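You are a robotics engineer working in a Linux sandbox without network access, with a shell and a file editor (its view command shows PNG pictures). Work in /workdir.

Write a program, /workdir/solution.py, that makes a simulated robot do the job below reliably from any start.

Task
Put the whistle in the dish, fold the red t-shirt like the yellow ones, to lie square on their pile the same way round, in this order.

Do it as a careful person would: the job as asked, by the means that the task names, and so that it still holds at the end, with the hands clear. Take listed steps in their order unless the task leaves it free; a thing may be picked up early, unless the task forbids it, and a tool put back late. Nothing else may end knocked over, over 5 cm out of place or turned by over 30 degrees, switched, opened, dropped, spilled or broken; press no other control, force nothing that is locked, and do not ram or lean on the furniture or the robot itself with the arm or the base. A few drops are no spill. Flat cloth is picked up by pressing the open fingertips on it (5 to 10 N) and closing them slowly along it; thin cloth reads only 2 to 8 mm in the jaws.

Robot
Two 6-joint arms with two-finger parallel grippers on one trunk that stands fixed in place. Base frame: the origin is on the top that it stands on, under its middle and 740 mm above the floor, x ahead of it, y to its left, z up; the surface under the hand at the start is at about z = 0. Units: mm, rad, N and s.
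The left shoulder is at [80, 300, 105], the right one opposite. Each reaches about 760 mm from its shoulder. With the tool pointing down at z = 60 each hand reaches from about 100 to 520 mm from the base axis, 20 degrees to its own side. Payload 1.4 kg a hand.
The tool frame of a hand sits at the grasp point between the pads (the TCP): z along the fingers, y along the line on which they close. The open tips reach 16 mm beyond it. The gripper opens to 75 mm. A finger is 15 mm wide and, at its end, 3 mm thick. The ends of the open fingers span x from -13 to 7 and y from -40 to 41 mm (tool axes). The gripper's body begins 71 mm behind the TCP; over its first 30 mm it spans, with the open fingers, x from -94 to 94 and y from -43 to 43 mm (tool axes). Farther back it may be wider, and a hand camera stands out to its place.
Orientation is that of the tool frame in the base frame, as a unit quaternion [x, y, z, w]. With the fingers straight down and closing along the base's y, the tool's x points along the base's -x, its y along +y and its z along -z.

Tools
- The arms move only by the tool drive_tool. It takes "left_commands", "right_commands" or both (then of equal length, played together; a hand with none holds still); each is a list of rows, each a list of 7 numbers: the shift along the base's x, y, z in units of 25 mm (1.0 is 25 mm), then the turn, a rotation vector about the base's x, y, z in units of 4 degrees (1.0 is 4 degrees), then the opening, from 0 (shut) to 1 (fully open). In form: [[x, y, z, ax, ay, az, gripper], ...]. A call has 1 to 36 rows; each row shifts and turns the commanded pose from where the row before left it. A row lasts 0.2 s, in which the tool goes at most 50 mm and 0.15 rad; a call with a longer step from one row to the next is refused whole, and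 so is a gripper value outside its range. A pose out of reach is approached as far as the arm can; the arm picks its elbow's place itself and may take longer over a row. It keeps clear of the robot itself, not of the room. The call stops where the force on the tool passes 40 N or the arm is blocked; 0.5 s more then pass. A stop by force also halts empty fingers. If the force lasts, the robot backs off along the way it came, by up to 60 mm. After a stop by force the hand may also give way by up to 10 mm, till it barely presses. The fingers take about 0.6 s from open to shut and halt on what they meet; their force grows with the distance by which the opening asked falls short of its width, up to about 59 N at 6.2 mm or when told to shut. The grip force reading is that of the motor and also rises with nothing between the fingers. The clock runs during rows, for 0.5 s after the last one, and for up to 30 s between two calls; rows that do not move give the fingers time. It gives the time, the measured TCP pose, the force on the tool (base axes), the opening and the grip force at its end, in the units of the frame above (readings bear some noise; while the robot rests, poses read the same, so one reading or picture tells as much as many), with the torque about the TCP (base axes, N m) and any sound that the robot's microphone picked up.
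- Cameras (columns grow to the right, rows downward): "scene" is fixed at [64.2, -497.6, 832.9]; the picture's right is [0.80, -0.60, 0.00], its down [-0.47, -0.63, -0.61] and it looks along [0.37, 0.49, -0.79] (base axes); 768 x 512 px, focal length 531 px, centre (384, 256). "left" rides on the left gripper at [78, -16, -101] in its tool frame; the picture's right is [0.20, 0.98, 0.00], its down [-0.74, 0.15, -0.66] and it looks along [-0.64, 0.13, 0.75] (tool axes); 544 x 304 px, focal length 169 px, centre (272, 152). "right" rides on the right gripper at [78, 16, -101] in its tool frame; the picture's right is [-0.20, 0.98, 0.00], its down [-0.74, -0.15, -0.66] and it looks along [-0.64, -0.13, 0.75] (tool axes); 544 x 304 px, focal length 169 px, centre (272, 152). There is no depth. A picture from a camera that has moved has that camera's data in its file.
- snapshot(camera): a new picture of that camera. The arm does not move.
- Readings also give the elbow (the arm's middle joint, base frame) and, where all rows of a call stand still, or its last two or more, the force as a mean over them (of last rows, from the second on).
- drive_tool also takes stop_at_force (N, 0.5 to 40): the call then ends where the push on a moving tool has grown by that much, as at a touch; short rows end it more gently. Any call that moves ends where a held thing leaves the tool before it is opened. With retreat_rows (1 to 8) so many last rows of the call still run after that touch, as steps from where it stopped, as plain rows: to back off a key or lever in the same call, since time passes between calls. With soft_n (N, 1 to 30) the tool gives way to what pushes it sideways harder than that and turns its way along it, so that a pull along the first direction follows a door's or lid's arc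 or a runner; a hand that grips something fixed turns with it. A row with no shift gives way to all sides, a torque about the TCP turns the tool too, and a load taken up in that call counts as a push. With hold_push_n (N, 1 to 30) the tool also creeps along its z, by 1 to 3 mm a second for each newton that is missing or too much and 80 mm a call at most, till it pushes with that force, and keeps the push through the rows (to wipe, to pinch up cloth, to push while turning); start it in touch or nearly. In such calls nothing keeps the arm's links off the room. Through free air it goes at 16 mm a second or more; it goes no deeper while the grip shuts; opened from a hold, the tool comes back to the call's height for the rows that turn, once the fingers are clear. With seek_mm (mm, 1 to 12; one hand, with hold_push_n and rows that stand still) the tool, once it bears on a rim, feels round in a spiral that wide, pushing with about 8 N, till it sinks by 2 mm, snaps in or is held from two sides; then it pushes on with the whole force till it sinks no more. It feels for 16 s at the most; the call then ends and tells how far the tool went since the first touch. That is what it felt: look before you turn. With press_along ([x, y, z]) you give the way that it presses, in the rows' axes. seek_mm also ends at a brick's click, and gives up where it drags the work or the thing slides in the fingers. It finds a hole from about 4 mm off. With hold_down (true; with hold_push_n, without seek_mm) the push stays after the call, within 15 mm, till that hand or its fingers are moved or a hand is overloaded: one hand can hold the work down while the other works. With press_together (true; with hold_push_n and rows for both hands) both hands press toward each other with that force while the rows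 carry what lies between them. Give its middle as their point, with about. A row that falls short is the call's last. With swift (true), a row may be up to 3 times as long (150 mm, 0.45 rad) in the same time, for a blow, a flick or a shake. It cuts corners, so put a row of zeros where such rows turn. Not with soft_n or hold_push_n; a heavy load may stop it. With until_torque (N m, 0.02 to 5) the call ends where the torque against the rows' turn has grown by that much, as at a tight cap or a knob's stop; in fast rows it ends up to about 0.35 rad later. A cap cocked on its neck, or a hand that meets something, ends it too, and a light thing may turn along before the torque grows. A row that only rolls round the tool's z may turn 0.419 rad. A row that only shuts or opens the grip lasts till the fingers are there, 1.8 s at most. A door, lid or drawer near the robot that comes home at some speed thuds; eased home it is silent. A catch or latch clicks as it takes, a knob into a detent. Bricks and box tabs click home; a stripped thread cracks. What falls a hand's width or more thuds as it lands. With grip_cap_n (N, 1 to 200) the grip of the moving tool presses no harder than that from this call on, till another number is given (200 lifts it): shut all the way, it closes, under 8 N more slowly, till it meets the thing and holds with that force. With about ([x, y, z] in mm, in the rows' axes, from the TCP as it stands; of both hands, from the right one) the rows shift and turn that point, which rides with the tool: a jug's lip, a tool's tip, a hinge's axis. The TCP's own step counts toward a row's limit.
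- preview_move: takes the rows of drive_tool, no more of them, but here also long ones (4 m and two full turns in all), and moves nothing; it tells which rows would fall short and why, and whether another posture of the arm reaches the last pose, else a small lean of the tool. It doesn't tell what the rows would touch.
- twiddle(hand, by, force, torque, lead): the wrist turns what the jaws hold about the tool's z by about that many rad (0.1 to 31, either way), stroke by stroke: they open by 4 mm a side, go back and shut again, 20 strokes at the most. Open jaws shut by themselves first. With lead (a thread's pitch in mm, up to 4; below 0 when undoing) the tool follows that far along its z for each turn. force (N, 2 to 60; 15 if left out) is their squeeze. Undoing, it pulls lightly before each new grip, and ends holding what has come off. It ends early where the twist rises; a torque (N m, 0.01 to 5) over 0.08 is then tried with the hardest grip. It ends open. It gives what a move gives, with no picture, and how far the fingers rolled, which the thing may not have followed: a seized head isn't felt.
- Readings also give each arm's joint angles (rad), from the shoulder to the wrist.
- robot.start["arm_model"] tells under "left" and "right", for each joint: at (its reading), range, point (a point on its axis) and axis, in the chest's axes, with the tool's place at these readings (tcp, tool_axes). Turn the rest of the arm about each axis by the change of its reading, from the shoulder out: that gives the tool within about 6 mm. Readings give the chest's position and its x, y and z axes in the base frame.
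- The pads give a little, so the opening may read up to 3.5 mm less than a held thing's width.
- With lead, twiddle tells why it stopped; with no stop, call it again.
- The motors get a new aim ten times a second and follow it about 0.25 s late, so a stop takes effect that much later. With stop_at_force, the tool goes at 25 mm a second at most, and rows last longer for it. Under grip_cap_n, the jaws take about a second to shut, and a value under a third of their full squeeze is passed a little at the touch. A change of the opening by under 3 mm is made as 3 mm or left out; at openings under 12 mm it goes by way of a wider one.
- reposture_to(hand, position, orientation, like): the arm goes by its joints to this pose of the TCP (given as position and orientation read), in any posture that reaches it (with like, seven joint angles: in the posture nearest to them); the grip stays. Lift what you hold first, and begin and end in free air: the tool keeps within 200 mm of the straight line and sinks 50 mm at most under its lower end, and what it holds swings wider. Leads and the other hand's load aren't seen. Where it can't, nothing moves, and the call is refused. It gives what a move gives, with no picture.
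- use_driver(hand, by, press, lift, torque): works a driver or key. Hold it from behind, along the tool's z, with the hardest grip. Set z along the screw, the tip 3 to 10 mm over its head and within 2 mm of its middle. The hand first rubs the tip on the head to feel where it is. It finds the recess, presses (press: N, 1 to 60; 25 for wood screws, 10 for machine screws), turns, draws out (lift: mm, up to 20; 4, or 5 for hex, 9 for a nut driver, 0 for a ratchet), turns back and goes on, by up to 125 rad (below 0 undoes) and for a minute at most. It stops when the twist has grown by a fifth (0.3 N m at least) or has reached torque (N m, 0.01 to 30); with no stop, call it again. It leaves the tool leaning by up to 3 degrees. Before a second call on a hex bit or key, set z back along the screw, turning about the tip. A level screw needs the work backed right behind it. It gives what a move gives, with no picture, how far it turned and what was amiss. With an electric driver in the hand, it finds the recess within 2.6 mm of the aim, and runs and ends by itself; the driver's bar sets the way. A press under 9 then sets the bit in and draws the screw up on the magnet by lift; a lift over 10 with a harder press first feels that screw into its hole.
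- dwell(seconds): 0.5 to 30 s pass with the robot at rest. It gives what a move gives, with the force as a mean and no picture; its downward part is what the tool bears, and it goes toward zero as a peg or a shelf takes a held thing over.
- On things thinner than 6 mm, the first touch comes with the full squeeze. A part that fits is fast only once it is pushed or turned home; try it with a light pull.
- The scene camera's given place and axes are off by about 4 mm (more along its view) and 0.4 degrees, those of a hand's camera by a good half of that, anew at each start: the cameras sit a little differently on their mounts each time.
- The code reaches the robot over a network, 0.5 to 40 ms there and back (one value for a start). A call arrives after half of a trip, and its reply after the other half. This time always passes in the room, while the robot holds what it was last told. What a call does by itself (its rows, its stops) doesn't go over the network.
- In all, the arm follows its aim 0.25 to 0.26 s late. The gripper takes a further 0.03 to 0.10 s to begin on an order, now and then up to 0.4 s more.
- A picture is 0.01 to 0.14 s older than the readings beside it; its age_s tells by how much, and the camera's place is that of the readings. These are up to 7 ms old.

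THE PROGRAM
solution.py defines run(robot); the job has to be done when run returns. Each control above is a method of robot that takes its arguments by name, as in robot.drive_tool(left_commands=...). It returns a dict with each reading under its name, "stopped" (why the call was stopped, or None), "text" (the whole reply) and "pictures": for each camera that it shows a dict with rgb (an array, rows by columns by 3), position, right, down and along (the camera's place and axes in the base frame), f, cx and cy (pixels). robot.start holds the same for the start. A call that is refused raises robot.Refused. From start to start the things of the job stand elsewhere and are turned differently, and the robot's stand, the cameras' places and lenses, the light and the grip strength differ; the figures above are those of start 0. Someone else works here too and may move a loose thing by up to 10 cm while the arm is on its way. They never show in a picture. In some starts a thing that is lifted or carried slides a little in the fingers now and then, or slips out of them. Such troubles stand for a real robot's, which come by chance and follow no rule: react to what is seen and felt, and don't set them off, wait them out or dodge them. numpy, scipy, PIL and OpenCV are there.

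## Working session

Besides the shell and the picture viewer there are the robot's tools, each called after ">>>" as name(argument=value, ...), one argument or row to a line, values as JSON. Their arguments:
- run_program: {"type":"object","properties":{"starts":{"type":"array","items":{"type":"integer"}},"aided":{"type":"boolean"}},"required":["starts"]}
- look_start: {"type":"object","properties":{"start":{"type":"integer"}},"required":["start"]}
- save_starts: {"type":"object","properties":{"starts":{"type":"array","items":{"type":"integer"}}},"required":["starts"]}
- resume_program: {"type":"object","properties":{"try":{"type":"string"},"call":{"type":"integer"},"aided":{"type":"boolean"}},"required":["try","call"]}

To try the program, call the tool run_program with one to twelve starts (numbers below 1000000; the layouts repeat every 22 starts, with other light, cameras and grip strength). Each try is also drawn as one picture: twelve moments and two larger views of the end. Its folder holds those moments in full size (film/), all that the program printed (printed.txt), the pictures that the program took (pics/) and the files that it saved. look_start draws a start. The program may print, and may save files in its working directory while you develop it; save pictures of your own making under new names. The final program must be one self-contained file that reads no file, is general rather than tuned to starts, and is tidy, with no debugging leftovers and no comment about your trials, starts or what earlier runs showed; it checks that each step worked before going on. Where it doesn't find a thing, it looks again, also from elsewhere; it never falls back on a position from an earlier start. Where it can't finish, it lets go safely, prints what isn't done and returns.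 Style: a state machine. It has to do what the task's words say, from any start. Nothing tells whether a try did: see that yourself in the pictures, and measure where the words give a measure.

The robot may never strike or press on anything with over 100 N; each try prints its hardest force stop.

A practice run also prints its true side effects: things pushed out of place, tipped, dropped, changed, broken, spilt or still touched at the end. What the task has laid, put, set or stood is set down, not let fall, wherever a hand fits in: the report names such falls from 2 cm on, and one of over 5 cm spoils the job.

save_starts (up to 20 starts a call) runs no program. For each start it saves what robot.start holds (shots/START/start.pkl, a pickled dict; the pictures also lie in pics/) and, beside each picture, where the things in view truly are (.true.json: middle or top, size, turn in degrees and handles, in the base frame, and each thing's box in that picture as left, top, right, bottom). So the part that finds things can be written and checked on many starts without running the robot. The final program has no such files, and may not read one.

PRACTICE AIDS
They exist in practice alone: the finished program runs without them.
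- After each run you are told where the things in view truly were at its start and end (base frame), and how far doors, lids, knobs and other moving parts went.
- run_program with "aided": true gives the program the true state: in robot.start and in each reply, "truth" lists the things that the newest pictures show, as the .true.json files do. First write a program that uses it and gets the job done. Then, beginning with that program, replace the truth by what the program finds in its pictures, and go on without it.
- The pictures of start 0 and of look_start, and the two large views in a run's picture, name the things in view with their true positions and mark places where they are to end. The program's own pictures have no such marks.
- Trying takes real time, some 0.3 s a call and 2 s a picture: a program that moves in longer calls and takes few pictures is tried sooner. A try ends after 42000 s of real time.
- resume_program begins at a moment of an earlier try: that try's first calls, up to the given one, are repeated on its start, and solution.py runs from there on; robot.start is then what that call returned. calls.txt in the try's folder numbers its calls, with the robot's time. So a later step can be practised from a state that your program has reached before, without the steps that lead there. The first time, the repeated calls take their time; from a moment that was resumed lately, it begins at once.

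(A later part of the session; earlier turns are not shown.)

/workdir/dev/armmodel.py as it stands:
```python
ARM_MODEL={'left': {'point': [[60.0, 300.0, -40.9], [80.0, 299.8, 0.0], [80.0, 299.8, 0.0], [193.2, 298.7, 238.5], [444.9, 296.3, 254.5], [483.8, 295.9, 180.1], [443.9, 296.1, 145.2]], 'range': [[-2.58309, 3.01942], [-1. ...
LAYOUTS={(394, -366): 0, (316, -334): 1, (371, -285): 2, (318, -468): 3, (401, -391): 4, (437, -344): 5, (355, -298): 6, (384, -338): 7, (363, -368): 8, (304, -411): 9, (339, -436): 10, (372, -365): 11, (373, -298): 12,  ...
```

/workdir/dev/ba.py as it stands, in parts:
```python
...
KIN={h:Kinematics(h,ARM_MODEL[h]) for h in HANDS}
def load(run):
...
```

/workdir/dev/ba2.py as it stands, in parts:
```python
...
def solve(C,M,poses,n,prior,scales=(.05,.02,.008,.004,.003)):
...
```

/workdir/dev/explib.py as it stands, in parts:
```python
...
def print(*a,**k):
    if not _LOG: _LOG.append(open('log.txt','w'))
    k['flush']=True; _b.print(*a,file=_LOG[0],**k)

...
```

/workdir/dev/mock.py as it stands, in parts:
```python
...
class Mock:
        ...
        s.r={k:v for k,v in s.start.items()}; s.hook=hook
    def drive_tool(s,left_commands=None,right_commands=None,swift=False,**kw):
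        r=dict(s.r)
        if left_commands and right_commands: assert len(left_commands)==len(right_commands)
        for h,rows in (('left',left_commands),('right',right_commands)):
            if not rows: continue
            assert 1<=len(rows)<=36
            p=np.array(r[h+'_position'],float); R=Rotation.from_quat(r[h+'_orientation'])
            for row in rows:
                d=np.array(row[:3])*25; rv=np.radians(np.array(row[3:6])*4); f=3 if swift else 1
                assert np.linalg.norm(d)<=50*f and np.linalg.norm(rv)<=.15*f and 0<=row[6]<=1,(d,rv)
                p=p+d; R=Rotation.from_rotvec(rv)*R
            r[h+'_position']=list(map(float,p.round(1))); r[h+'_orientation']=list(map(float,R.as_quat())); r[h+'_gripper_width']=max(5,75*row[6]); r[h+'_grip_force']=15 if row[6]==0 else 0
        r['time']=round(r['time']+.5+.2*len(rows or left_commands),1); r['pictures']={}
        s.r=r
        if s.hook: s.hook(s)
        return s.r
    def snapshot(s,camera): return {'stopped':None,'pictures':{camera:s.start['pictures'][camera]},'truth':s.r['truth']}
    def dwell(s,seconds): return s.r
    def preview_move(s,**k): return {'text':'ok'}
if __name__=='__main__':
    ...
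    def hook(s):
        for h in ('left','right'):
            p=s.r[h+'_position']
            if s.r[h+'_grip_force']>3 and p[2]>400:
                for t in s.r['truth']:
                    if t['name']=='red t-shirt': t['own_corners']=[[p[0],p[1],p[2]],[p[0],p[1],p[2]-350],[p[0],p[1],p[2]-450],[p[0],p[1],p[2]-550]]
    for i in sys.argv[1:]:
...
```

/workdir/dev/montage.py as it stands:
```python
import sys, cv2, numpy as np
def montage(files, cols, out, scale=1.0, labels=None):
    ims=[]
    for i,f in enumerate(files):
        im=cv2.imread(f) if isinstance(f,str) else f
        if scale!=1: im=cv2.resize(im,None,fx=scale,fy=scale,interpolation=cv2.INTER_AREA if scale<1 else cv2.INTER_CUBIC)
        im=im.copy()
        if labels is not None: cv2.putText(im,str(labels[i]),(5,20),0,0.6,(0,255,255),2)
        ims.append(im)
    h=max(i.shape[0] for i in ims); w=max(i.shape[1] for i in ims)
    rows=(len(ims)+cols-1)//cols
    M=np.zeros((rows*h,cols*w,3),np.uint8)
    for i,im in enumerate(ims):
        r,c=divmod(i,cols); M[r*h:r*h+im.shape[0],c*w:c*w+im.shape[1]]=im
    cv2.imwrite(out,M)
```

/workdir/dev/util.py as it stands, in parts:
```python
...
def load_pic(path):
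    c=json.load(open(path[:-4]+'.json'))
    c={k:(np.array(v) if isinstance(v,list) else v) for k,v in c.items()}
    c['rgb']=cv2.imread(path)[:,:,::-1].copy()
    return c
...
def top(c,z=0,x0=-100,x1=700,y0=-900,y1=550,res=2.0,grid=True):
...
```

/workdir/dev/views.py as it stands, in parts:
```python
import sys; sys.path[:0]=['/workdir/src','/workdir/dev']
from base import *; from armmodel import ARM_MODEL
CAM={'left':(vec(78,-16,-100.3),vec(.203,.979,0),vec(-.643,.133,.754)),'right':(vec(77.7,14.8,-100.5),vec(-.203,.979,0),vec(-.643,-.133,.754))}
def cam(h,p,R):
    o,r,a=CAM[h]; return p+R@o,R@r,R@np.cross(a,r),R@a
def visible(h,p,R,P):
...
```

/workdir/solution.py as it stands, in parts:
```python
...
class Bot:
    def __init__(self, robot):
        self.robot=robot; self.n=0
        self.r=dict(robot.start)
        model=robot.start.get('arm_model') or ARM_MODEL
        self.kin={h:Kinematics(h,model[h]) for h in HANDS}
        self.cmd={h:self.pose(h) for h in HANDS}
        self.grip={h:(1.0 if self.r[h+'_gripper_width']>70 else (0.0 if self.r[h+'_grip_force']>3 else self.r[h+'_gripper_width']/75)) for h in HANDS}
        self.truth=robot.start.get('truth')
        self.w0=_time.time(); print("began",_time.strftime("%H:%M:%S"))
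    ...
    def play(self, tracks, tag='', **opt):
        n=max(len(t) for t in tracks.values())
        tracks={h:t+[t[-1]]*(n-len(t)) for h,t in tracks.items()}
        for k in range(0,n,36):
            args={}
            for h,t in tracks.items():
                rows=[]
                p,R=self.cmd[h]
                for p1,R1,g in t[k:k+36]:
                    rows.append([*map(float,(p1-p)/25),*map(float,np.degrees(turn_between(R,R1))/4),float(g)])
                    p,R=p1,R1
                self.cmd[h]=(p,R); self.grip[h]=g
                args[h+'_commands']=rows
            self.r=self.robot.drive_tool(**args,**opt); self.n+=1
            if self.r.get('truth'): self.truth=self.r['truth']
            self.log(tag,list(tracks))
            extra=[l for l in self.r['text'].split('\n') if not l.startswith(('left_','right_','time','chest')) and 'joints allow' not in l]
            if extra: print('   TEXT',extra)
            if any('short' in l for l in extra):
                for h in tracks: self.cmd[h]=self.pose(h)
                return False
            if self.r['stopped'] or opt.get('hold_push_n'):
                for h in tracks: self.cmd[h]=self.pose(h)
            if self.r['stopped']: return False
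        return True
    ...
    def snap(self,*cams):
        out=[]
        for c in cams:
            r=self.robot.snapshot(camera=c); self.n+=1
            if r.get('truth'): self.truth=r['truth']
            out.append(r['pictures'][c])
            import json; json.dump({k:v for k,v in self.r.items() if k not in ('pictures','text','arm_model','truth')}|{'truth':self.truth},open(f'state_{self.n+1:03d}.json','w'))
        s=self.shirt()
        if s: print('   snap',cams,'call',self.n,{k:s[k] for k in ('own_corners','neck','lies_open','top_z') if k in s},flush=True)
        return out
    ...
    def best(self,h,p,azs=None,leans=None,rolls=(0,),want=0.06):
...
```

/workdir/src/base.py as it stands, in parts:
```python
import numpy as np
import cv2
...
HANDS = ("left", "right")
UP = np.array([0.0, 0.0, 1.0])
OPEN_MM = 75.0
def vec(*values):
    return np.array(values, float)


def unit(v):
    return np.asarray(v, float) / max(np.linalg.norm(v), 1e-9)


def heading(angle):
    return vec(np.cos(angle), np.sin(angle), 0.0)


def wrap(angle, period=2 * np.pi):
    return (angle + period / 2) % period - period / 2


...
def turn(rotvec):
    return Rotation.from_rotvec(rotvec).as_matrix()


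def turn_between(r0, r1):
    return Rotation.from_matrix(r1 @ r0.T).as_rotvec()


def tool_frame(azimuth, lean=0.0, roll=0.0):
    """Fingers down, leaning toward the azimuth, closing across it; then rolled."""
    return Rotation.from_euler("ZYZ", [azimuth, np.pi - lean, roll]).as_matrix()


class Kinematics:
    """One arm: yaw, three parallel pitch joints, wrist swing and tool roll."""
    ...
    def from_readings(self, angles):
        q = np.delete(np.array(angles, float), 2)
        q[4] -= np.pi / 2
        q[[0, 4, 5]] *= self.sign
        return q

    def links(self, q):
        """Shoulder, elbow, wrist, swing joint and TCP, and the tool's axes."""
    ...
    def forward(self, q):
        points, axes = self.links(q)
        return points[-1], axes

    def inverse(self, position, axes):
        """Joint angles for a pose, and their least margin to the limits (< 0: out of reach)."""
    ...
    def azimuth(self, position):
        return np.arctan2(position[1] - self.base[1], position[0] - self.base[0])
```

```bash
cd /workdir && cat > dev/ba3.py <<'E'
from ba2 import *
for run in sys.argv[2:]:
    C,M=pickle.load(open(f'/tmp/ba_{run}.pkl','rb'))
    Pf,Rf=pickle.load(open(f'/tmp/poses_{run}.pkl','rb'))
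    mode=sys.argv[1]
    sig=np.r_[[.04]*6,[2]*3,[.004]*3,[8 if 't' in mode else 1e-6]*3,[8 if 'b' in mode else 1e-6]*3,[.02 if 'r' in mode else 1e-9]*3,[.02 if 'g' in mode else 1e-9]*3]
    n=len(sig)
    def tool(c,d):
        k=KIN[c['cam']]
        pts,R0=k.links(c['q']); p0=pts[-1]
        dq=d[:6].copy(); out=heading(c['q'][0])
        for j in range(3): dq[1+j]+=d[21+j]*((pts[-2]-pts[j])@out)/300
        p1,R1=k.forward(c['q']+dq)
        Db=turn(d[18:21]); p1=k.base+Db@(p1-k.base); R1=Db@R1
        D=R1@R0.T
        return c['tp']+p1-p0+R1@d[12:15]+d[15:18], D@c['tR']
    def poses(x):
        P=[];R=[]
        for c in C:
            if c['cam']=='scene':
                d=x[2*n:]*[4,4,4,.007,.007,.007]; P.append(c['position']+d[:3]); R.append(turn(d[3:])@c['R']); continue
            d=(x[:n] if c['cam']=='left' else x[n:2*n])*sig
            p,T=tool(c,d)
            P.append(p+T@(c['tR'].T@(c['position']-c['tp'])+d[6:9])); R.append(T@turn(d[9:12])@c['tR'].T@c['R'])
        return np.array(P),np.array(R)
    x,inl,med,cnt,cov=solve(C,M,poses,2*n+6,None,scales=(.05,.02,.01,.01))
    P,R=poses(x)
    e=np.degrees([np.linalg.norm(turn_between(a,b)) for a,b in zip(R,Rf)]); dp=np.linalg.norm(P-Pf,axis=1)
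    print(run,mode,'inl %.2f med %.4f'%(inl,med),'rot diff med %.2f 90%% %.2f'%(np.median(e),np.percentile(e,90)),'pos med %.1f'%np.median(dp))
    for h,d in (('left',x[:n]*sig),('right',x[n:2*n]*sig)):
        print('  ',h,'dq',np.degrees(d[:6]),'mount',d[6:9],np.degrees(d[9:12]),'tool',d[12:15],'base',d[15:18],np.degrees(d[18:21]),'g',np.degrees(d[21:]))
E
for m in q qt qtbrg; do python3 dev/ba3.py $m 007_start3 007_start8 007_start9 007_start26; done
```

```text
007_start3 q inl 0.45 med 0.0050 rot diff med 1.13 90% 1.82 pos med 12.1
   left dq [-0.4  1.9 -2.3 -2.4 -1.6 -1.7] mount [ 1.2 -0.2 -5.2] [0.  0.2 0. ] tool [ 0. -0. -0.] base [-0. -0.  0.] [-0.  0. -0.] g [0. 0. 0.]
   right dq [ 0.7  0.8 -0.  -3.1  1.1 -1.6] mount [ 0.8  1.  -0.7] [ 0.1  0.2 -0.1] tool [ 0.  0. -0.] base [-0.  0. -0.] [ 0. -0.  0.] g [ 0.  0. -0.]
007_start8 q inl 0.59 med 0.0029 rot diff med 0.92 90% 1.45 pos med 9.6
   left dq [ 0.2  1.6 -0.4 -0.9 -0.8  0.6] mount [ 0.7 -0.5 -3.6] [0.2 0.2 0. ] tool [ 0. -0. -0.] base [-0. -0.  0.] [-0. -0.  0.] g [ 0.  0. -0.]
   right dq [ 1.2  2.1 -0.1 -1.4  2.3 -1.6] mount [ 1.4  2.3 -1.6] [-0.   0.  -0.1] tool [ 0.  0. -0.] base [-0.  0. -0.] [0. 0. 0.] g [ 0.  0. -0.]
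007_start9 q inl 0.53 med 0.0036 rot diff med 2.63 90% 5.18 pos med 19.4
   left dq [-3.4  2.2 -2.  -3.5 -2.   0.3] mount [ 3.7 -1.3 -8.5] [-0.1  0.2  0. ] tool [ 0. -0. -0.] base [-0. -0.  0.] [-0.  0. -0.] g [0. 0. 0.]
   right dq [-2.9  1.3  1.2  3.2 -0.6 -0.2] mount [-0.9  1.8 -0.2] [ 0.1  0.  -0.1] tool [-0.  0. -0.] base [ 0.  0. -0.] [ 0. -0. -0.] g [ 0.  0. -0.]
007_start26 q inl 0.62 med 0.0027 rot diff med 1.59 90% 3.88 pos med 13.0
   left dq [ 1.6  2.9 -2.   2.6 -0.9  3.3] mount [ 0.1  0.7 -0.6] [0.1 0.  0. ] tool [ 0.  0. -0.] base [ 0. -0.  0.] [-0. -0.  0.] g [ 0.  0. -0.]
   right dq [ 2.3  0.9  0.6 -1.9  3.1 -0.6] mount [ 1.6  0.2 -0.9] [-0.1 -0.   0. ] tool [ 0.  0. -0.] base [-0.  0. -0.] [0. 0. 0.] g [ 0.  0. -0.]
007_start3 qt inl 0.45 med 0.0049 rot diff med 1.21 90% 1.92 pos med 12.0
   left dq [-0.3  2.  -2.2 -2.6 -1.6 -1.7] mount [ 0.1 -0.  -0.5] [ 0.   0.3 -0. ] tool [ 0.8 -0.3 -8.5] base [-0. -0.  0.] [-0.  0. -0.] g [ 0.  0. -0.]
   right dq [ 0.8  0.9 -0.2 -3.   1.2 -1.6] mount [ 0.1 -0.  -0.2] [ 0.1  0.1 -0. ] tool [ 1.2  1.4 -0.8] base [-0.  0. -0.] [ 0. -0.  0.] g [ 0.  0. -0.]
007_start8 qt inl 0.60 med 0.0029 rot diff med 0.95 90% 1.48 pos med 8.7
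   left dq [ 0.3  1.8 -0.3 -1.2 -0.8  0.6] mount [ 0.  -0.  -0.4] [ 0.2  0.3 -0. ] tool [ 0.8 -0.7 -6.5] base [-0. -0.  0.] [-0. -0.  0.] g [ 0.  0. -0.]
   right dq [ 1.3  2.2 -0.1 -1.5  2.3 -1.7] mount [ 0.1  0.2 -0.1] [-0.  0. -0.] tool [ 1.5  2.5 -2.9] base [-0.  0. -0.] [0. 0. 0.] g [ 0.  0. -0.]
007_start9 qt inl 0.53 med 0.0035 rot diff med 2.56 90% 5.10 pos med 18.9
   left dq [-3.3  2.5 -1.9 -3.9 -2.   0.3] mount [ 0.2 -0.1 -0.9] [-0.1  0.3  0. ] tool [  3.4  -1.5 -14.4] base [-0. -0.  0.] [-0.  0. -0.] g [0. 0. 0.]
   right dq [-2.9  1.2  1.2  3.3 -0.7 -0.3] mount [-0.1  0.2 -0.1] [ 0.2  0.1 -0. ] tool [-1.6  3.7 -0.6] base [ 0.  0. -0.] [ 0. -0. -0.] g [ 0.  0. -0.]
007_start26 qt inl 0.62 med 0.0027 rot diff med 1.63 90% 3.87 pos med 12.4
   left dq [ 1.7  2.9 -2.   2.6 -0.9  3.3] mount [-0.   0.1 -0.1] [0.1 0.  0. ] tool [ 0.2  0.6 -1.4] base [ 0. -0.  0.] [-0. -0.  0.] g [ 0.  0. -0.]
   right dq [ 2.4  1.1  0.5 -2.   3.1 -0.6] mount [ 0.1  0.  -0.2] [-0.1 -0.  -0. ] tool [ 2.4  0.2 -2.5] base [-0.  0. -0.] [0. 0. 0.] g [ 0.  0. -0.]
007_start3 qtbrg inl 0.48 med 0.0044 rot diff med 0.96 90% 1.45 pos med 7.8
   left dq [-0.2 -0.4 -0.7 -2.1 -1.6 -1.4] mount [ 0.1 -0.  -0.1] [0. 0. 0.] tool [ 0.4 -0.1 -1.2] base [-9.5 -1.4  1.8] [-0.3  0.  -0.1] g [ 0.8 -0.2  1.9]
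   right dq [ 0.6  0.4 -2.6 -1.   1.4 -1.6] mount [ 0.2  0.  -0.2] [ 0.1  0.1 -0. ] tool [ 1.5  2.6 -0.2] base [-5.6 -0.  -3.1] [ 0.6 -0.3  0.1] g [0.7 0.8 1.5]
007_start8 qtbrg inl 0.65 med 0.0020 rot diff med 0.82 90% 1.15 pos med 4.8
   left dq [-0.1  1.  -0.6 -0.1 -0.7  0.8] mount [-0.  -0.1 -0.2] [0.1 0.1 0. ] tool [-0.1 -1.5 -3. ] base [-2.8 -3.3  0.8] [-0.5 -0.3 -0. ] g [ 0.5 -0.   0.1]
   right dq [ 0.5 -0.2 -0.4 -1.   2.5 -1.5] mount [ 0.   0.1 -0.3] [-0.1 -0.  -0. ] tool [-0.2  1.9 -4.7] base [ 1.2  3.2 -0.8] [-0.3  0.3  0.1] g [0.8 1.3 1.6]
007_start9 qtbrg inl 0.55 med 0.0033 rot diff med 2.33 90% 4.68 pos med 17.6
   left dq [-2.2 -0.1  0.6 -4.2 -1.9  0.5] mount [ 0.2 -0.1 -0.6] [-0.1  0.1  0. ] tool [ 2.8 -1.4 -9.4] base [-5.3 -7.   3.5] [-0.4  0.3 -0.5] g [ 0.6 -0.5  2. ]
   right dq [-2.2  0.4  1.2  3.9 -0.5 -0.1] mount [-0.2  0.2 -0.3] [ 0.1  0.1 -0. ] tool [-2.9  2.7 -3.7] base [ 6.1  7.6 -3.7] [-0.4 -0.2 -0.5] g [ 0.6 -0.3  1. ]
007_start26 qtbrg inl 0.70 med 0.0020 rot diff med 0.81 90% 3.73 pos med 8.3
   left dq [ 0.4  2.  -1.7  3.4 -0.9  3.4] mount [-0.  -0.  -0.1] [-0.  -0.2  0. ] tool [-0.5 -0.7 -1. ] base [ 6.2 -1.  -0.9] [-0.1 -0.6  0.1] g [ 0.5 -0.  -0.4]
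   right dq [ 1.4 -0.1 -0.6 -0.5  3.6 -0.2] mount [ 0.1  0.  -0.3] [-0.2 -0.1  0. ] tool [ 2.2 -0.  -4.6] base [-3.3 -0.6 -0.4] [ 1.  -0.3  0.3] g [0.9 0.3 1.2]
```

```bash
cd /workdir && cat > /tmp/a.py <<'E'
import sys; sys.path.insert(0,'dev')
from util import *
ims=[];L=[]
for s in range(40):
    c=load_pic(f'shots/{s}/pics/000_scene.png')
    im=top(c,z=0,x0=0,x1=620,y0=-650,y1=420,res=4.2,grid=False)
    def px(x,y): return (int((420-y)/4.2),int((620-x)/4.2))
    cv2.rectangle(im,px(540,-20),px(110,-460),(0,255,0),1)
    ims.append(im); L.append(s)
montage(ims,6,'dev/m0.png',1,L)
E
python3 /tmp/a.py
```

```text
(no output)
```

View /workdir/dev/m0.png

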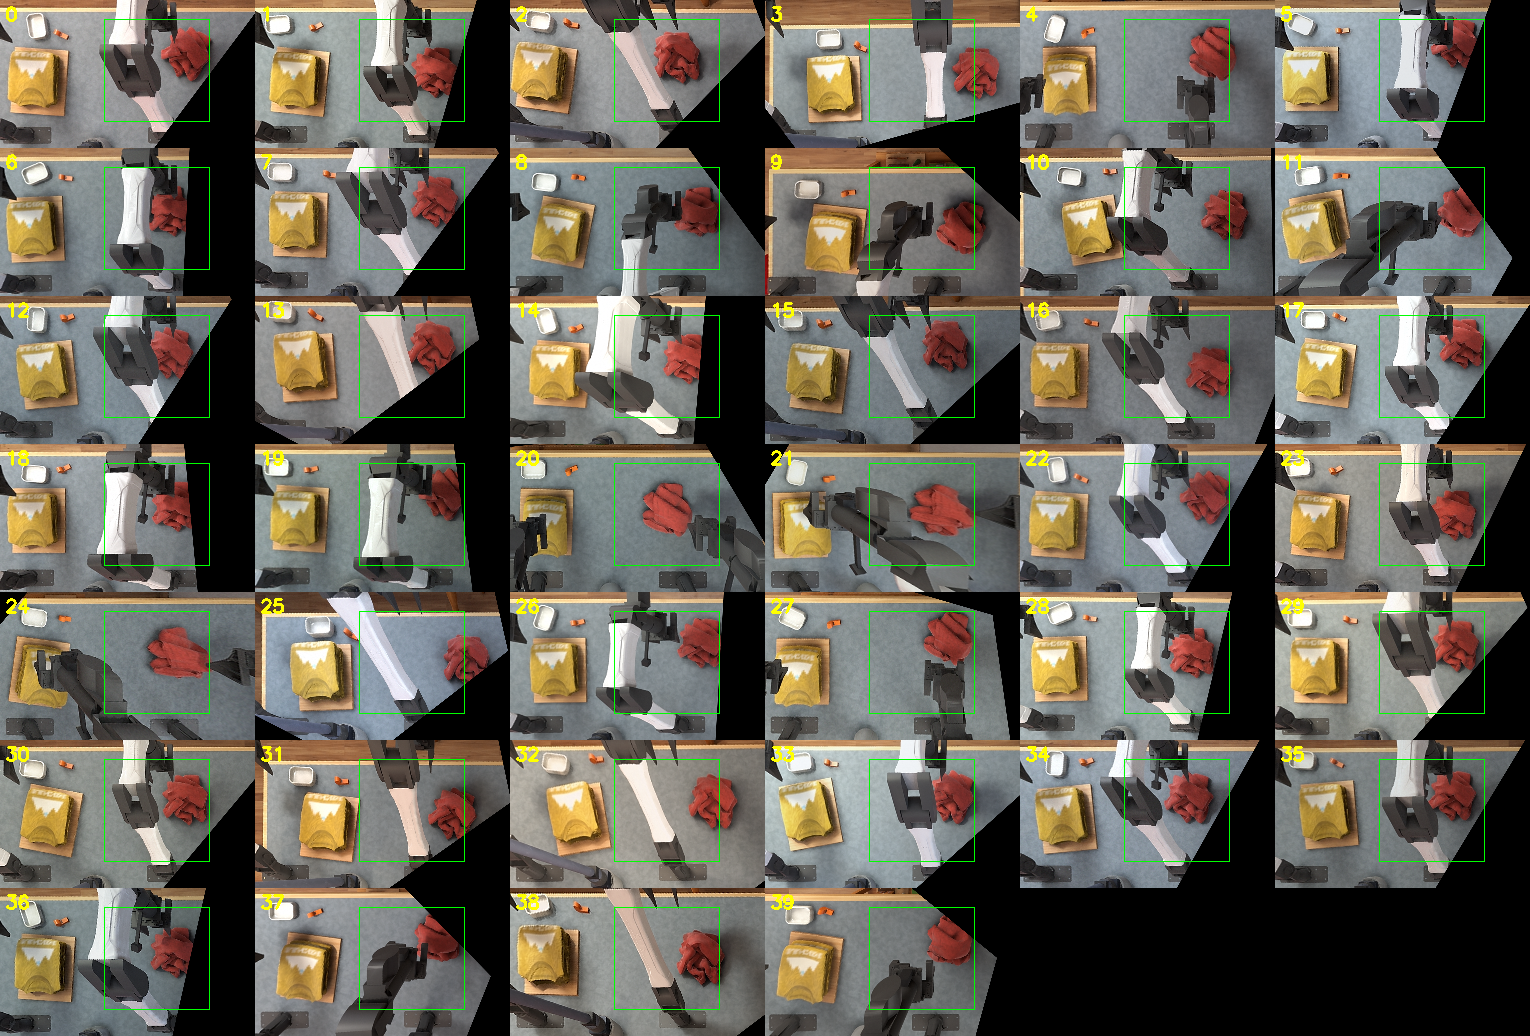

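```bash
cd /workdir && cat > src/motion.py <<'E'


class Halted(Exception):
    """A move stopped on a force or ended well short of its goal."""


Pose = namedtuple("Pose", "position axes grip")


class Arms:
    """Plays paths of tool poses on both arms and keeps the newest readings."""

    LINE, QUICK = (48.0, 0.14), (100.0, 0.3)

    def __init__(self, robot):
        self.robot = robot
        self.readings = robot.start
        self.kin = {h: Kinematics(h, robot.start["arm_model"][h]) for h in HANDS}
        self.grip = {h: min(self.width(h) / OPEN_MM, 1.0) for h in HANDS}

    def read(self, hand, name):
        return np.array(self.readings[f"{hand}_{name}"], float)

    def width(self, hand):
        return float(self.read(hand, "gripper_width"))

    def pose(self, hand):
        axes = Rotation.from_quat(self.read(hand, "orientation")).as_matrix()
        return Pose(self.read(hand, "position"), axes, self.grip[hand])

    def joints(self, hand):
        return self.kin[hand].from_readings(self.read(hand, "joint angles"))

    def path(self, goals, start=None, pace=LINE, by_joints=False):
        """Rows of poses that take the hands to their goals together."""
        start = start or {h: self.pose(h) for h in goals}

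        def poses(hand, count):
            a, b, kin = start[hand], goals[hand], self.kin[hand]
            shares = np.arange(count + 1) / count
            if by_joints:
                qa, qb = kin.inverse(*a[:2])[0], kin.inverse(*b[:2])[0]
                return [Pose(*kin.forward(qa + (qb - qa) * s), b.grip) for s in shares]
            swing = turn_between(a.axes, b.axes)
            return [Pose(a.position + (b.position - a.position) * s, turn(swing * s) @ a.axes, b.grip)
                    for s in shares]

        count = 1
        while True:
            tracks = {h: poses(h, count) for h in goals}
            excess = max(max(np.linalg.norm(b.position - a.position) / pace[0],
                             np.linalg.norm(turn_between(a.axes, b.axes)) / pace[1])
                         for track in tracks.values() for a, b in zip(track, track[1:]))
            if excess <= 1:
                return [{h: tracks[h][k] for h in goals} for k in range(1, count + 1)]
            count = max(count + 1, int(count * excess))

    def through(self, stops, start=None, **how):
        """One path through several sets of goals."""
        rows = []
        for goals in stops:
            rows += self.path(goals, rows[-1] if rows else start, **how)
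        return rows

    def commands(self, rows, start):
        result = {}
        for hand in rows[0]:
            track = [start[hand]] + [row[hand] for row in rows]
            result[f"{hand}_commands"] = [
                [*map(float, (b.position - a.position) / 25),
                 *map(float, np.degrees(turn_between(a.axes, b.axes)) / 4), float(b.grip)]
                for a, b in zip(track, track[1:])]
        return result

    def feasible(self, rows):
        """Whether the robot finds every row in reach and clear of itself."""
        rows = rows[::-1][::1 + (len(rows) - 1) // 36][::-1]
        try:
            reply = self.robot.preview_move(**self.commands(rows, {h: self.pose(h) for h in rows[0]}))
        except self.robot.Refused:
            return False
        return "short" not in reply["text"]

    def play(self, rows, slack=30.0, **options):
        start = {h: self.pose(h) for h in rows[0]}
        for first in range(0, len(rows), 36):
            part = rows[first:first + 36]
            commands = self.commands(part, start)
            steps = np.abs(np.concatenate(list(commands.values())))
            long = (np.linalg.norm(steps[:, :3], axis=1).max() > 1.98
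                    or np.linalg.norm(steps[:, 3:6], axis=1).max() > 2.1)
            self.readings = self.robot.drive_tool(**commands, **options, **({"swift": True} if long else {}))
            start = part[-1]
            self.grip.update({h: start[h].grip for h in start})
            if self.readings["stopped"]:
                raise Halted(self.readings["stopped"])
            if any(np.linalg.norm(self.pose(h).position - start[h].position) > slack for h in start):
                raise Halted("a hand fell short of its goal")

    def move(self, *stops, **how):
        self.play(self.through(stops, **how))

    def shifted(self, hands, shift, grip=None):
        poses = {h: self.pose(h) for h in hands}
        return {h: Pose(p.position + shift, p.axes, p.grip if grip is None else grip) for h, p in poses.items()}

    def set_grip(self, hands, grip, **options):
        self.play([self.shifted(hands, 0.0, grip)], **options)
E
sed -i 's/^import numpy as np/from collections import namedtuple\n\nimport numpy as np/' src/base.py
cat > dev/trace.py <<'E'

# ---- development only: logs every call and saves the readings with each picture
import time as _time, builtins as _b, json as _json, pickle as _pickle
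_LOG=[]
def log(*a):
    if not _LOG: _LOG.append(open('log.txt','w'))
    _b.print(*a,file=_LOG[0],flush=True)
class Traced:
    def __init__(self,robot):
        self.r=robot; self.start=dict(robot.start); self.Refused=robot.Refused; self.w0=_time.time(); self.n=0; self.shots=0
        if 'left_position' not in self.start: self.start.update(robot.dwell(seconds=0.5))
        self.start.setdefault('arm_model',ARM_MODEL); self.last=self.start; self.truth=self.start.get('truth')
    def __getattr__(self,name):
        def call(**k):
            r=getattr(self.r,name)(**k); self.n+=1
            if r.get('truth'): self.truth=r['truth']
            if name=='preview_move':
                if 'short' in r['text']: log('   preview:',r['text'].replace('\n',' / ')[:200])
            elif name=='snapshot':
                self.shots+=1
                _json.dump({k_:v for k_,v in self.last.items() if k_ not in ('pictures','text','arm_model','truth')}|{'truth':self.truth,'camera':k['camera']},open(f'state_{self.shots:03d}.json','w'))
                s=self.shirt()
                log(f"[{self.n}] snap {self.shots} {k['camera']}",{a:s[a] for a in ('own_corners','neck','lies_open','top_z') if a in s} if s and k['camera']=='scene' else '')
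            else:
                self.last=r; hs=[h for h in HANDS if h+'_commands' in k] or HANDS
                extra=[l[:160] for l in r['text'].split('\n') if not l.startswith(('left_','right_','time','chest')) and 'joints allow' not in l]
                log(f"[{self.n}] w{_time.time()-self.w0:.0f} t{r['time']}",*[f"| {h[0]} {np.round(r[h+'_position']).astype(int).tolist()} F{np.round(r[h+'_force']).astype(int).tolist()} w{r[h+'_gripper_width']} g{r[h+'_grip_force']:.0f}" for h in hs],r['stopped'] or '',*extra)
            return r
        return call
    def shirt(self):
        for t in self.truth or []:
            if t['name']=='red t-shirt': return t
E
cat > dev/exp5lib.py <<'E'

def plan(A,h,points,closing,weight=1.0,maxlean=35):
    """orientations for each point of a carry; the same azimuth throughout"""
    k=A.kin[h]; best=None
    for az in np.radians(np.arange(-180,180,15))+closing:
        cost=weight*abs(wrap(az+np.pi/2-closing,np.pi)); Rs=[]
        for p in points:
            r=np.linalg.norm((p-k.base)[:2]); opts=[]
            for lean in np.radians(np.arange(-20,(maxlean if p[2]<60 else 70)+1,5)):
                R=tool_frame(az,lean); q,m=k.inverse(p,R)
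                cam=p+R@vec(85,0,-100); body=p+R@vec(0,0,-110)
                if m>.1 and np.linalg.norm((cam-k.base)[:2])>125 and np.linalg.norm((body-k.base)[:2])>115: opts.append((abs(lean)+.1*abs(q[5]),R))
            if not opts: break
            c,R=min(opts,key=lambda t:t[0]); cost+=c/len(points); Rs.append(R)
        else:
            if best is None or cost<best[0]: best=(cost,Rs,az)
    log('plan',h,np.round(points[0]),best and (round(best[0],2),np.degrees(best[2]).round()))
    return best[1]
PARK={'left':vec(1.0,-.3,1.0,1.3,0,0),'right':vec(-1.0,-.3,1.0,1.3,0,0)}
def park(A,hands=HANDS):
    A.move({h:Pose(*A.kin[h].forward(PARK[h]),.5) for h in hands},pace=A.QUICK,by_joints=True)
def pinch(A,T,g=.5,push=6,z=20,snap=True):
    """T: hand -> (p,R)"""
    hover={h:Pose(vec(p[0],p[1],z+60)-(R[:,2]*vec(1,1,0))*30,R,g) for h,(p,R) in T.items()}
    A.move(hover,pace=A.QUICK,by_joints=True)
    if snap:
        for h in T: A.robot.snapshot(camera=h)
    at=lambda zz:{h:Pose(vec(p[0],p[1],zz)-(R[:,2]*vec(1,1,0))*10,R,g) for h,(p,R) in T.items()}
    rows=A.path(at(z+24),pace=(25,.14)); rows+=A.path(at(z),rows[-1],pace=(8.1,.14))
    A.play(rows)
    A.play([A.shifted(T,0.,g)]*3+[A.shifted(T,0.,g*(1-k/4)) for k in range(1,5)],hold_push_n=push)
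    if snap:
        for h in T: A.robot.snapshot(camera=h)
def arc(a,b,height,z1,n=6):
    return [vec(*(a+(b-a)*(1-np.cos(t))/2)[:2],20+(z1-20)*t/np.pi+height*np.sin(t)) for t in np.linspace(0,np.pi,n+1)]
def release(A,hands,g=.45):
    A.set_grip(hands,g)
    A.move(A.shifted(hands,UP*25),A.shifted(hands,UP*55),pace=(30,.14))
def fold(A,moves,closing,z1=32,g=.5,hk=.4,z=20,step=40,weight=1.0):
    P={h:arc(vec(*a,0),vec(*b,0),hk*np.linalg.norm(vec(*a)-vec(*b)),z1) for h,(a,b) in moves.items()}
    R={h:plan(A,h,P[h],closing,weight) for h in moves}
    pinch(A,{h:(P[h][0],R[h][0]) for h in moves},g=g,z=z)
    A.move(*[{h:Pose(P[h][k],R[h][k],0) for h in moves} for k in range(1,7)],pace=(step,.14))
    A.robot.snapshot(camera='scene')
    release(A,list(moves))
    park(A,list(moves)); A.robot.snapshot(camera='scene')
E
cat > dev/exp5.py <<'E'
def run(robot):
    robot=Traced(robot); A=Arms(robot)
    park(A)
    O=vec(305,-445); V=unit(vec(90,367)); U=vec(V[1],-V[0])   # U points to the far side
    def mirror(p,u):
        p=vec(*p); return p,p-2*((p-O)@U-u)*U
    cl=np.arctan2(U[1],U[0])
    fold(A,{'right':mirror((550,-268),97)},cl,weight=.5)
    fold(A,{'right':mirror((440,-440),92)},cl)
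    fold(A,{'left':mirror((185,-210),-97),'right':mirror((175,-420),-92)},cl,weight=.5)
E
cat > dev/mk.sh <<'E'
#!/bin/bash
cd /workdir; cat src/base.py src/motion.py dev/armmodel.py dev/trace.py "$@" > solution.py
E
cat dev/mock.py
```

```text
"""Kinematics-only stand-in for the robot, to catch errors before a slow run."""
import pickle, json, sys, numpy as np, importlib.util, os
from scipy.spatial.transform import Rotation
class Refused(Exception): pass
class Mock:
    Refused=Refused
    def __init__(s,i,hook=None):
        s.start=pickle.load(open(f'/workdir/shots/{i}/start.pkl','rb'))
        s.start['truth']=json.load(open(f'/workdir/shots/{i}/pics/000_scene.true.json'))['things']
        s.r={k:v for k,v in s.start.items()}; s.hook=hook
    def drive_tool(s,left_commands=None,right_commands=None,swift=False,**kw):
        r=dict(s.r)
        if left_commands and right_commands: assert len(left_commands)==len(right_commands)
        for h,rows in (('left',left_commands),('right',right_commands)):
            if not rows: continue
            assert 1<=len(rows)<=36
            p=np.array(r[h+'_position'],float); R=Rotation.from_quat(r[h+'_orientation'])
            for row in rows:
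                d=np.array(row[:3])*25; rv=np.radians(np.array(row[3:6])*4); f=3 if swift else 1
                assert np.linalg.norm(d)<=50*f and np.linalg.norm(rv)<=.15*f and 0<=row[6]<=1,(d,rv)
                p=p+d; R=Rotation.from_rotvec(rv)*R
            r[h+'_position']=list(map(float,p.round(1))); r[h+'_orientation']=list(map(float,R.as_quat())); r[h+'_gripper_width']=max(5,75*row[6]); r[h+'_grip_force']=15 if row[6]==0 else 0
        r['time']=round(r['time']+.5+.2*len(rows or left_commands),1); r['pictures']={}
        s.r=r
        if s.hook: s.hook(s)
        return s.r
    def snapshot(s,camera): return {'stopped':None,'pictures':{camera:s.start['pictures'][camera]},'truth':s.r['truth']}
    def dwell(s,seconds): return s.r
    def preview_move(s,**k): return {'text':'ok'}
if __name__=='__main__':
    spec=importlib.util.spec_from_file_location('sol','/workdir/solution.py'); m=importlib.util.module_from_spec(spec); spec.loader.exec_module(m)
    os.makedirs('/tmp/mock',exist_ok=True); os.chdir('/tmp/mock')
    def hook(s):
        for h in ('left','right'):
            p=s.r[h+'_position']
            if s.r[h+'_grip_force']>3 and p[2]>400:
                for t in s.r['truth']:
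                    if t['name']=='red t-shirt': t['own_corners']=[[p[0],p[1],p[2]],[p[0],p[1],p[2]-350],[p[0],p[1],p[2]-450],[p[0],p[1],p[2]-550]]
    for i in sys.argv[1:]:
        print('=== start',i); m.run(Mock(int(i),hook))
    print(open('log.txt').read())
```

```bash
cd /workdir && python3 - <<'E'
s=open('dev/mock.py').read()
s=s.replace("p=p+d; R=Rotation.from_rotvec(rv)*R\n","""p=p+d; R=Rotation.from_rotvec(rv)*R
                q,mg=KIN[h].inverse(p,R.as_matrix())
                if mg<0: print('MOCK unreachable',h,p.round(),q.round(2))
            q=q.copy(); q[[0,4,5]]*=KIN[h].sign; q[4]+=np.pi/2; r[h+'_joint angles']=list(np.insert(q,2,0))
""")
s=s.replace("class Refused","sys.path[:0]=['/workdir/src','/workdir/dev']\nfrom base import Kinematics\nfrom armmodel import ARM_MODEL\nKIN={h:Kinematics(h,ARM_MODEL[h]) for h in ('left','right')}\nclass Refused",1)
s=s.replace("s.r=r\n","r['stopped']=None; r['text']=''; s.r=r\n")
s=s.replace("max(5,75*row[6])","max(3,75*row[6])")
open('dev/mock.py','w').write(s)
E
dev/mk.sh dev/exp5lib.py dev/exp5.py && python3 dev/mock.py 4 | cut -c1-150 | grep -v snap
```

```text
=== start 4
MOCK unreachable right [ 448. -476.  279.] [-0.38  0.5   0.58  1.54 -0.05 -0.67]
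MOCK unreachable right [ 488. -435.  233.] [-0.26  0.66  0.49  1.59 -0.05 -0.81]
MOCK unreachable right [ 518. -386.  183.] [-0.13  0.82  0.41  1.63 -0.06 -0.94]
MOCK unreachable right [ 537. -330.  131.] [-0.01  0.98  0.32  1.68 -0.07 -1.08]
MOCK unreachable right [ 541. -271.   76.] [ 0.12  1.14  0.24  1.73 -0.08 -1.21]
MOCK unreachable right [ 546. -270.   60.] [ 0.12  1.08  0.44  1.6  -0.08 -1.21]
MOCK unreachable left [ 341. -113.  155.] [-0.97  0.92  0.36  1.47 -0.01 -0.04]
MOCK unreachable left [ 266. -162.  116.] [-1.15  1.03  0.3   1.48 -0.01 -0.04]
MOCK unreachable left [ 181. -195.   76.] [-1.33  1.14  0.24  1.5  -0.01 -0.04]
MOCK unreachable left [ 183. -201.   60.] [-1.33  1.14  0.31  1.43 -0.01 -0.04]
MOCK unreachable left [ 184. -208.   44.] [-1.33  1.2   0.26  1.42 -0.01 -0.04]
MOCK unreachable left [ 332. -246.   57.] [-1.09  1.23  0.24  1.07  0.11  0.16]
MOCK unreachable left [ 332. -246.   87.] [-1.09  1.18  0.24  1.12  0.11  0.16]
MOCK unreachable left [ 397. -181.  122.] [-0.94  1.07  0.29  1.14  0.1   0.15]
MOCK unreachable left [ 457. -116.  162.] [-0.79  0.96  0.35  1.15  0.1   0.14]
[1] w0 t1.7 | l [197, 514, 443] F[0, 0, -1] w37.5 g0 | r [197, -514, 443] F[0, 0, 0] w37.5 g0  
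plan right [ 550. -268.   20.] (np.float64(0.18), np.float64(76.0))
[2] w0 t4.0 | r [541, -272, 76] F[0, 0, 0] w37.5 g0  
[4] w0 t5.5 | r [550, -269, 20] F[0, 0, 0] w37.5 g0  
[5] w0 t7.4 | r [550, -269, 20] F[0, 0, 0] w3 g15  
[7] w0 t10.1 | r [358, -221, 32] F[0, 0, 0] w3 g15  
[9] w0 t10.8 | r [358, -221, 32] F[0, 0, 0] w33.75 g0  
[10] w0 t11.7 | r [358, -221, 87] F[0, 0, 0] w33.75 g0  
[11] w0 t14.0 | r [197, -514, 443] F[0, 0, 0] w37.5 g0  
plan right [ 440. -440.   20.] (np.float64(0.13), np.float64(-104.0))
[13] w0 t15.7 | r [440, -440, 80] F[0, 0, 0] w37.5 g0  
[15] w0 t17.2 | r [440, -440, 20] F[0, 0, 0] w37.5 g0  
[16] w0 t19.1 | r [440, -440, 20] F[0, 0, 0] w3 g15  
[18] w0 t20.8 | r [366, -422, 32] F[0, 0, 0] w3 g15  
[20] w0 t21.5 | r [366, -422, 32] F[0, 0, 0] w33.75 g0  
[21] w0 t22.4 | r [366, -422, 87] F[0, 0, 0] w33.75 g0  
[22] w0 t24.1 | r [197, -514, 443] F[0, 0, 0] w37.5 g0  
plan left [ 185. -210.   20.] (np.float64(0.77), np.float64(-74.0))
plan right [ 175. -420.   20.] (np.float64(0.09), np.float64(-104.0))
[24] w0 t27.2 | l [181, -194, 76] F[0, 0, -1] w37.5 g0 | r [175, -420, 80] F[0, 0, 0] w37.5 g0  
[27] w0 t28.7 | l [184, -208, 20] F[0, 0, -1] w37.5 g0 | r [175, -420, 20] F[0, 0, 0] w37.5 g0  
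[28] w0 t30.6 | l [184, -208, 20] F[0, 0, -1] w3 g15 | r [175, -420, 20] F[0, 0, 0] w3 g15  
[31] w0 t32.3 | l [332, -246, 32] F[0, 0, -1] w3 g15 | r [253, -439, 32] F[0, 0, 0] w3 g15  
[33] w0 t33.0 | l [332, -246, 32] F[0, 0, -1] w33.75 g0 | r [253, -439, 32] F[0, 0, 0] w33.75 g0  
[34] w0 t33.9 | l [332, -246, 87] F[0, 0, -1] w33.75 g0 | r [253, -439, 87] F[0, 0, 0] w33.75 g0  
[35] w0 t37.2 | l [197, 514, 443] F[0, 0, -1] w37.5 g0 | r [197, -514, 443] F[0, 0, 0] w37.5 g0  
```

```bash
cd /workdir && cat >> src/base.py <<'E'

    def tilted(self, position, axes, margin=0.1):
        """The given tool axes, leaned outward no more than it takes to reach the position."""
        pivot = heading(self.azimuth(position) - np.pi / 2)
        best = (-np.inf, axes)
        for angle in np.radians(np.arange(0, 120, 2)):
            leaned = turn(pivot * angle) @ axes if angle else axes
            room = self.inverse(position, leaned)[1]
            if room >= margin:
                return leaned
            best = max(best, (room, leaned), key=lambda pair: pair[0])
        return best[1]
E
python3 - <<'E'
s=open('/workdir/src/motion.py').read()
s=s.replace('''        start = start or {h: self.pose(h) for h in goals}

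''','''        start = start or {h: self.pose(h) for h in goals}
        goals = {h: g._replace(axes=self.kin[h].tilted(g.position, g.axes)) for h, g in goals.items()}

''')
open('/workdir/src/motion.py','w').write(s)
E
dev/mk.sh dev/exp5lib.py dev/exp5.py && python3 dev/mock.py 4 | cut -c1-150 | grep MOCK
```

```text
(no output)
```

>>> resume_program(
  try="006_start4",
  call=30,
  aided=true,
)

```text
start 4: the program crashed; ended at 86 s after 34 calls; force stops 0; side effects: ski tee is still touched; picture: runs/008_start4/film.png
truly, at the start (base frame, mm): whistle middle [488.0, 130.0, 11.0], turned 105.0 degrees; dish top [506.0, 265.0, 4.0], turned -18.0 degrees; red t-shirt middle [401.0, -391.0, 28.0], its own corners (two of the hem, then the upper outer ends) [[405.0, -331.0, 36.0], [426.0, -384.0, 1.0], [391.0, -445.0, 1.0], [363.0, -290.0, 15.0]], the middle of its top edge [341.0, -391.0, 2.0], 20% lying open; dish middle [506.0, 265.0, 9.0], turned -18.0 degrees; folded yellow t-shirt middle [289.0, 207.0, 39.0], turned 91.0 degrees; folded yellow t-shirt middle [285.0, 209.0, 18.0], turned 90.0 degrees; laundry board middle [288.0, 208.0, 4.0], turned 91.0 degrees
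truly, at the end (base frame, mm): whistle middle [488.0, 130.0, 11.0], turned 105.0 degrees; dish top [506.0, 265.0, 4.0], turned -18.0 degrees; red t-shirt middle [358.0, -286.0, 11.0], its own corners (two of the hem, then the upper outer ends) [[254.0, -440.0, 18.0], [422.0, -394.0, 13.0], [387.0, -235.0, 9.0], [355.0, -281.0, 39.0]], the middle of its top edge [382.0, -96.0, 8.0], 44% lying open; handmill base middle [330.0, -100.0, -241.0], turned 90.0 degrees; spares board middle [330.0, -350.0, -326.0], turned 90.0 degrees
Traceback (most recent call last):
  File "solution.py", line 313, in run
    fold(A,{'left':mirror((185,-210),-97),'right':mirror((175,-420),-92)},cl,weight=.5)
    ~~~~^^^^^^^^^^^^^^^^^^^^^^^^^^^^^^^^^^^^^^^^^^^^^^^^^^^^^^^^^^^^^^^^^^^^^^^^^^^^^^^
  File "solution.py", line 302, in fold
    release(A,list(moves))
    ~~~~~~~^^^^^^^^^^^^^^^
  File "solution.py", line 295, in release
    A.move(A.shifted(hands,UP*25),A.shifted(hands,UP*55),pace=(30,.14))
    ~~~~~~^^^^^^^^^^^^^^^^^^^^^^^^^^^^^^^^^^^^^^^^^^^^^^^^^^^^^^^^^^^^^
  File "solution.py", line 216, in move
    self.play(self.through(stops, **how))
    ~~~~~~~~~^^^^^^^^^^^^^^^^^^^^^^^^^^^^
  File "solution.py", line 213, in play
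    raise Halted("a hand fell short of its goal")
<run_path>.Halted: a hand fell short of its goal
```

```bash
cd /workdir && ls runs | tail -3 && cut -c1-230 runs/008_start4/log.txt; ls runs/008_start4/pics
```

```text
007_start8
007_start9
008_start4
[1] w3 t38.4 | l [197, 516, 452] F[0, 0, 1] w37.8 g0 | r [198, -507, 442] F[0, 0, 0] w37.4 g0 
plan right [ 550. -268.   20.] (np.float64(0.18), np.float64(76.0))
[2] w5 t41.0 | r [551, -274, 82] F[2, 0, 0] w37.4 g0 
[3] snap 1 right 
[4] w10 t42.6 | r [547, -270, 25] F[-4, -1, -1] w37.4 g0 
[5] w46 t45.3 | r [549, -269, 15] F[2, 0, 7] w5.0 g51 
[6] snap 2 right 
[7] w89 t48.1 | r [360, -221, 19] F[1, 2, 6] w5.0 g51 
[8] snap 3 scene {'own_corners': [[187.0, -419.0, 19.0], [407.0, -390.0, 13.0], [364.0, -211.0, 3.0], [208.0, -230.0, 28.0]], 'neck': [387.0, -87.0, 2.0], 'lies_open': 0.63, 'top_z': 35.0}
[9] w104 t49.0 | r [356, -222, 17] F[0, 0, 1] w34.0 g0 
[10] w114 t50.0 | r [355, -221, 67] F[0, 0, -1] w34.0 g0 
[11] w125 t52.3 | r [194, -512, 445] F[1, 0, -2] w38.0 g0 
[12] snap 4 scene {'own_corners': [[187.0, -419.0, 19.0], [408.0, -391.0, 13.0], [366.0, -218.0, 13.0], [208.0, -230.0, 28.0]], 'neck': [387.0, -87.0, 2.0], 'lies_open': 0.63, 'top_z': 33.0}
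plan right [ 440. -440.   20.] (np.float64(0.13), np.float64(-104.0))
[13] w128 t54.1 | r [440, -438, 89] F[1, -1, 1] w38.0 g0 
[14] snap 5 right 
[15] w139 t55.8 | r [445, -442, 23] F[0, -2, 6] w38.0 g1 
[16] w225 t62.7 | r [442, -441, 22] F[-2, -1, 7] w0.0 g3 
[17] snap 6 right 
[18] w247 t64.4 | r [374, -421, 23] F[2, -1, 4] w0.0 g2 
[19] snap 7 scene {'own_corners': [[192.0, -425.0, 18.0], [413.0, -390.0, 12.0], [370.0, -226.0, 13.0], [208.0, -231.0, 28.0]], 'neck': [387.0, -87.0, 2.0], 'lies_open': 0.64, 'top_z': 32.0}
[20] w270 t66.2 | r [373, -419, 23] F[0, 0, 3] w33.7 g0 
[21] w278 t67.3 | r [368, -419, 68] F[-1, 0, -1] w34.0 g0 
[22] w279 t69.1 | r [195, -515, 454] F[1, 0, -3] w37.0 g0 
[23] snap 8 scene {'own_corners': [[192.0, -425.0, 18.0], [414.0, -391.0, 13.0], [370.0, -226.0, 13.0], [208.0, -231.0, 28.0]], 'neck': [387.0, -87.0, 2.0], 'lies_open': 0.64, 'top_z': 32.0}
plan left [ 185. -210.   20.] (np.float64(0.77), np.float64(-74.0))
plan right [ 175. -420.   20.] (np.float64(0.09), np.float64(-104.0))
[24] w283 t72.7 | l [173, -200, 87] F[-1, 5, -2] w37.8 g0 | r [178, -424, 77] F[0, -1, 1] w37.0 g0 
[25] snap 9 left 
[26] snap 10 right 
[27] w299 t74.4 | l [193, -213, 32] F[0, -2, 6] w37.7 g0 | r [176, -419, 25] F[-1, -1, 5] w37.0 g0 
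[28] w442 t81.9 | l [193, -214, 30] F[-2, 2, 6] w5.0 g45 | r [180, -420, 24] F[0, -1, 8] w2.8 g20 
[29] snap 11 left 
[30] snap 12 right 
[31] w480 t83.7 | l [335, -257, 43] F[-2, 1, 5] w5.0 g45 | r [245, -436, 30] F[-1, 1, 4] w2.8 g20 
[32] snap 13 scene {'own_corners': [[245.0, -436.0, 8.0], [415.0, -393.0, 13.0], [383.0, -236.0, 9.0], [341.0, -272.0, 44.0]], 'neck': [377.0, -97.0, 9.0], 'lies_open': 0.44, 'top_z': 48.0}
[33] w499 t84.6 | l [335, -260, 39] F[0, -1, 6] w33.8 g0 | r [245, -435, 29] F[0, -1, 2] w33.6 g0 
[34] w519 t85.7 | l [326, -248, 52] F[2, -6, 1] w34.0 g0 | r [247, -436, 76] F[0, 1, -1] w33.7 g0 
040_right.json
040_right.png
044_right.json
044_right.png
046_scene.json
046_scene.png
050_scene.json
050_scene.png
052_right.json
052_right.png
056_right.json
056_right.png
058_scene.json
058_scene.png
062_scene.json
062_scene.png
064_left.json
064_left.png
065_right.json
065_right.png
070_left.json
070_left.png
071_right.json
071_right.png
073_scene.json
073_scene.png
```

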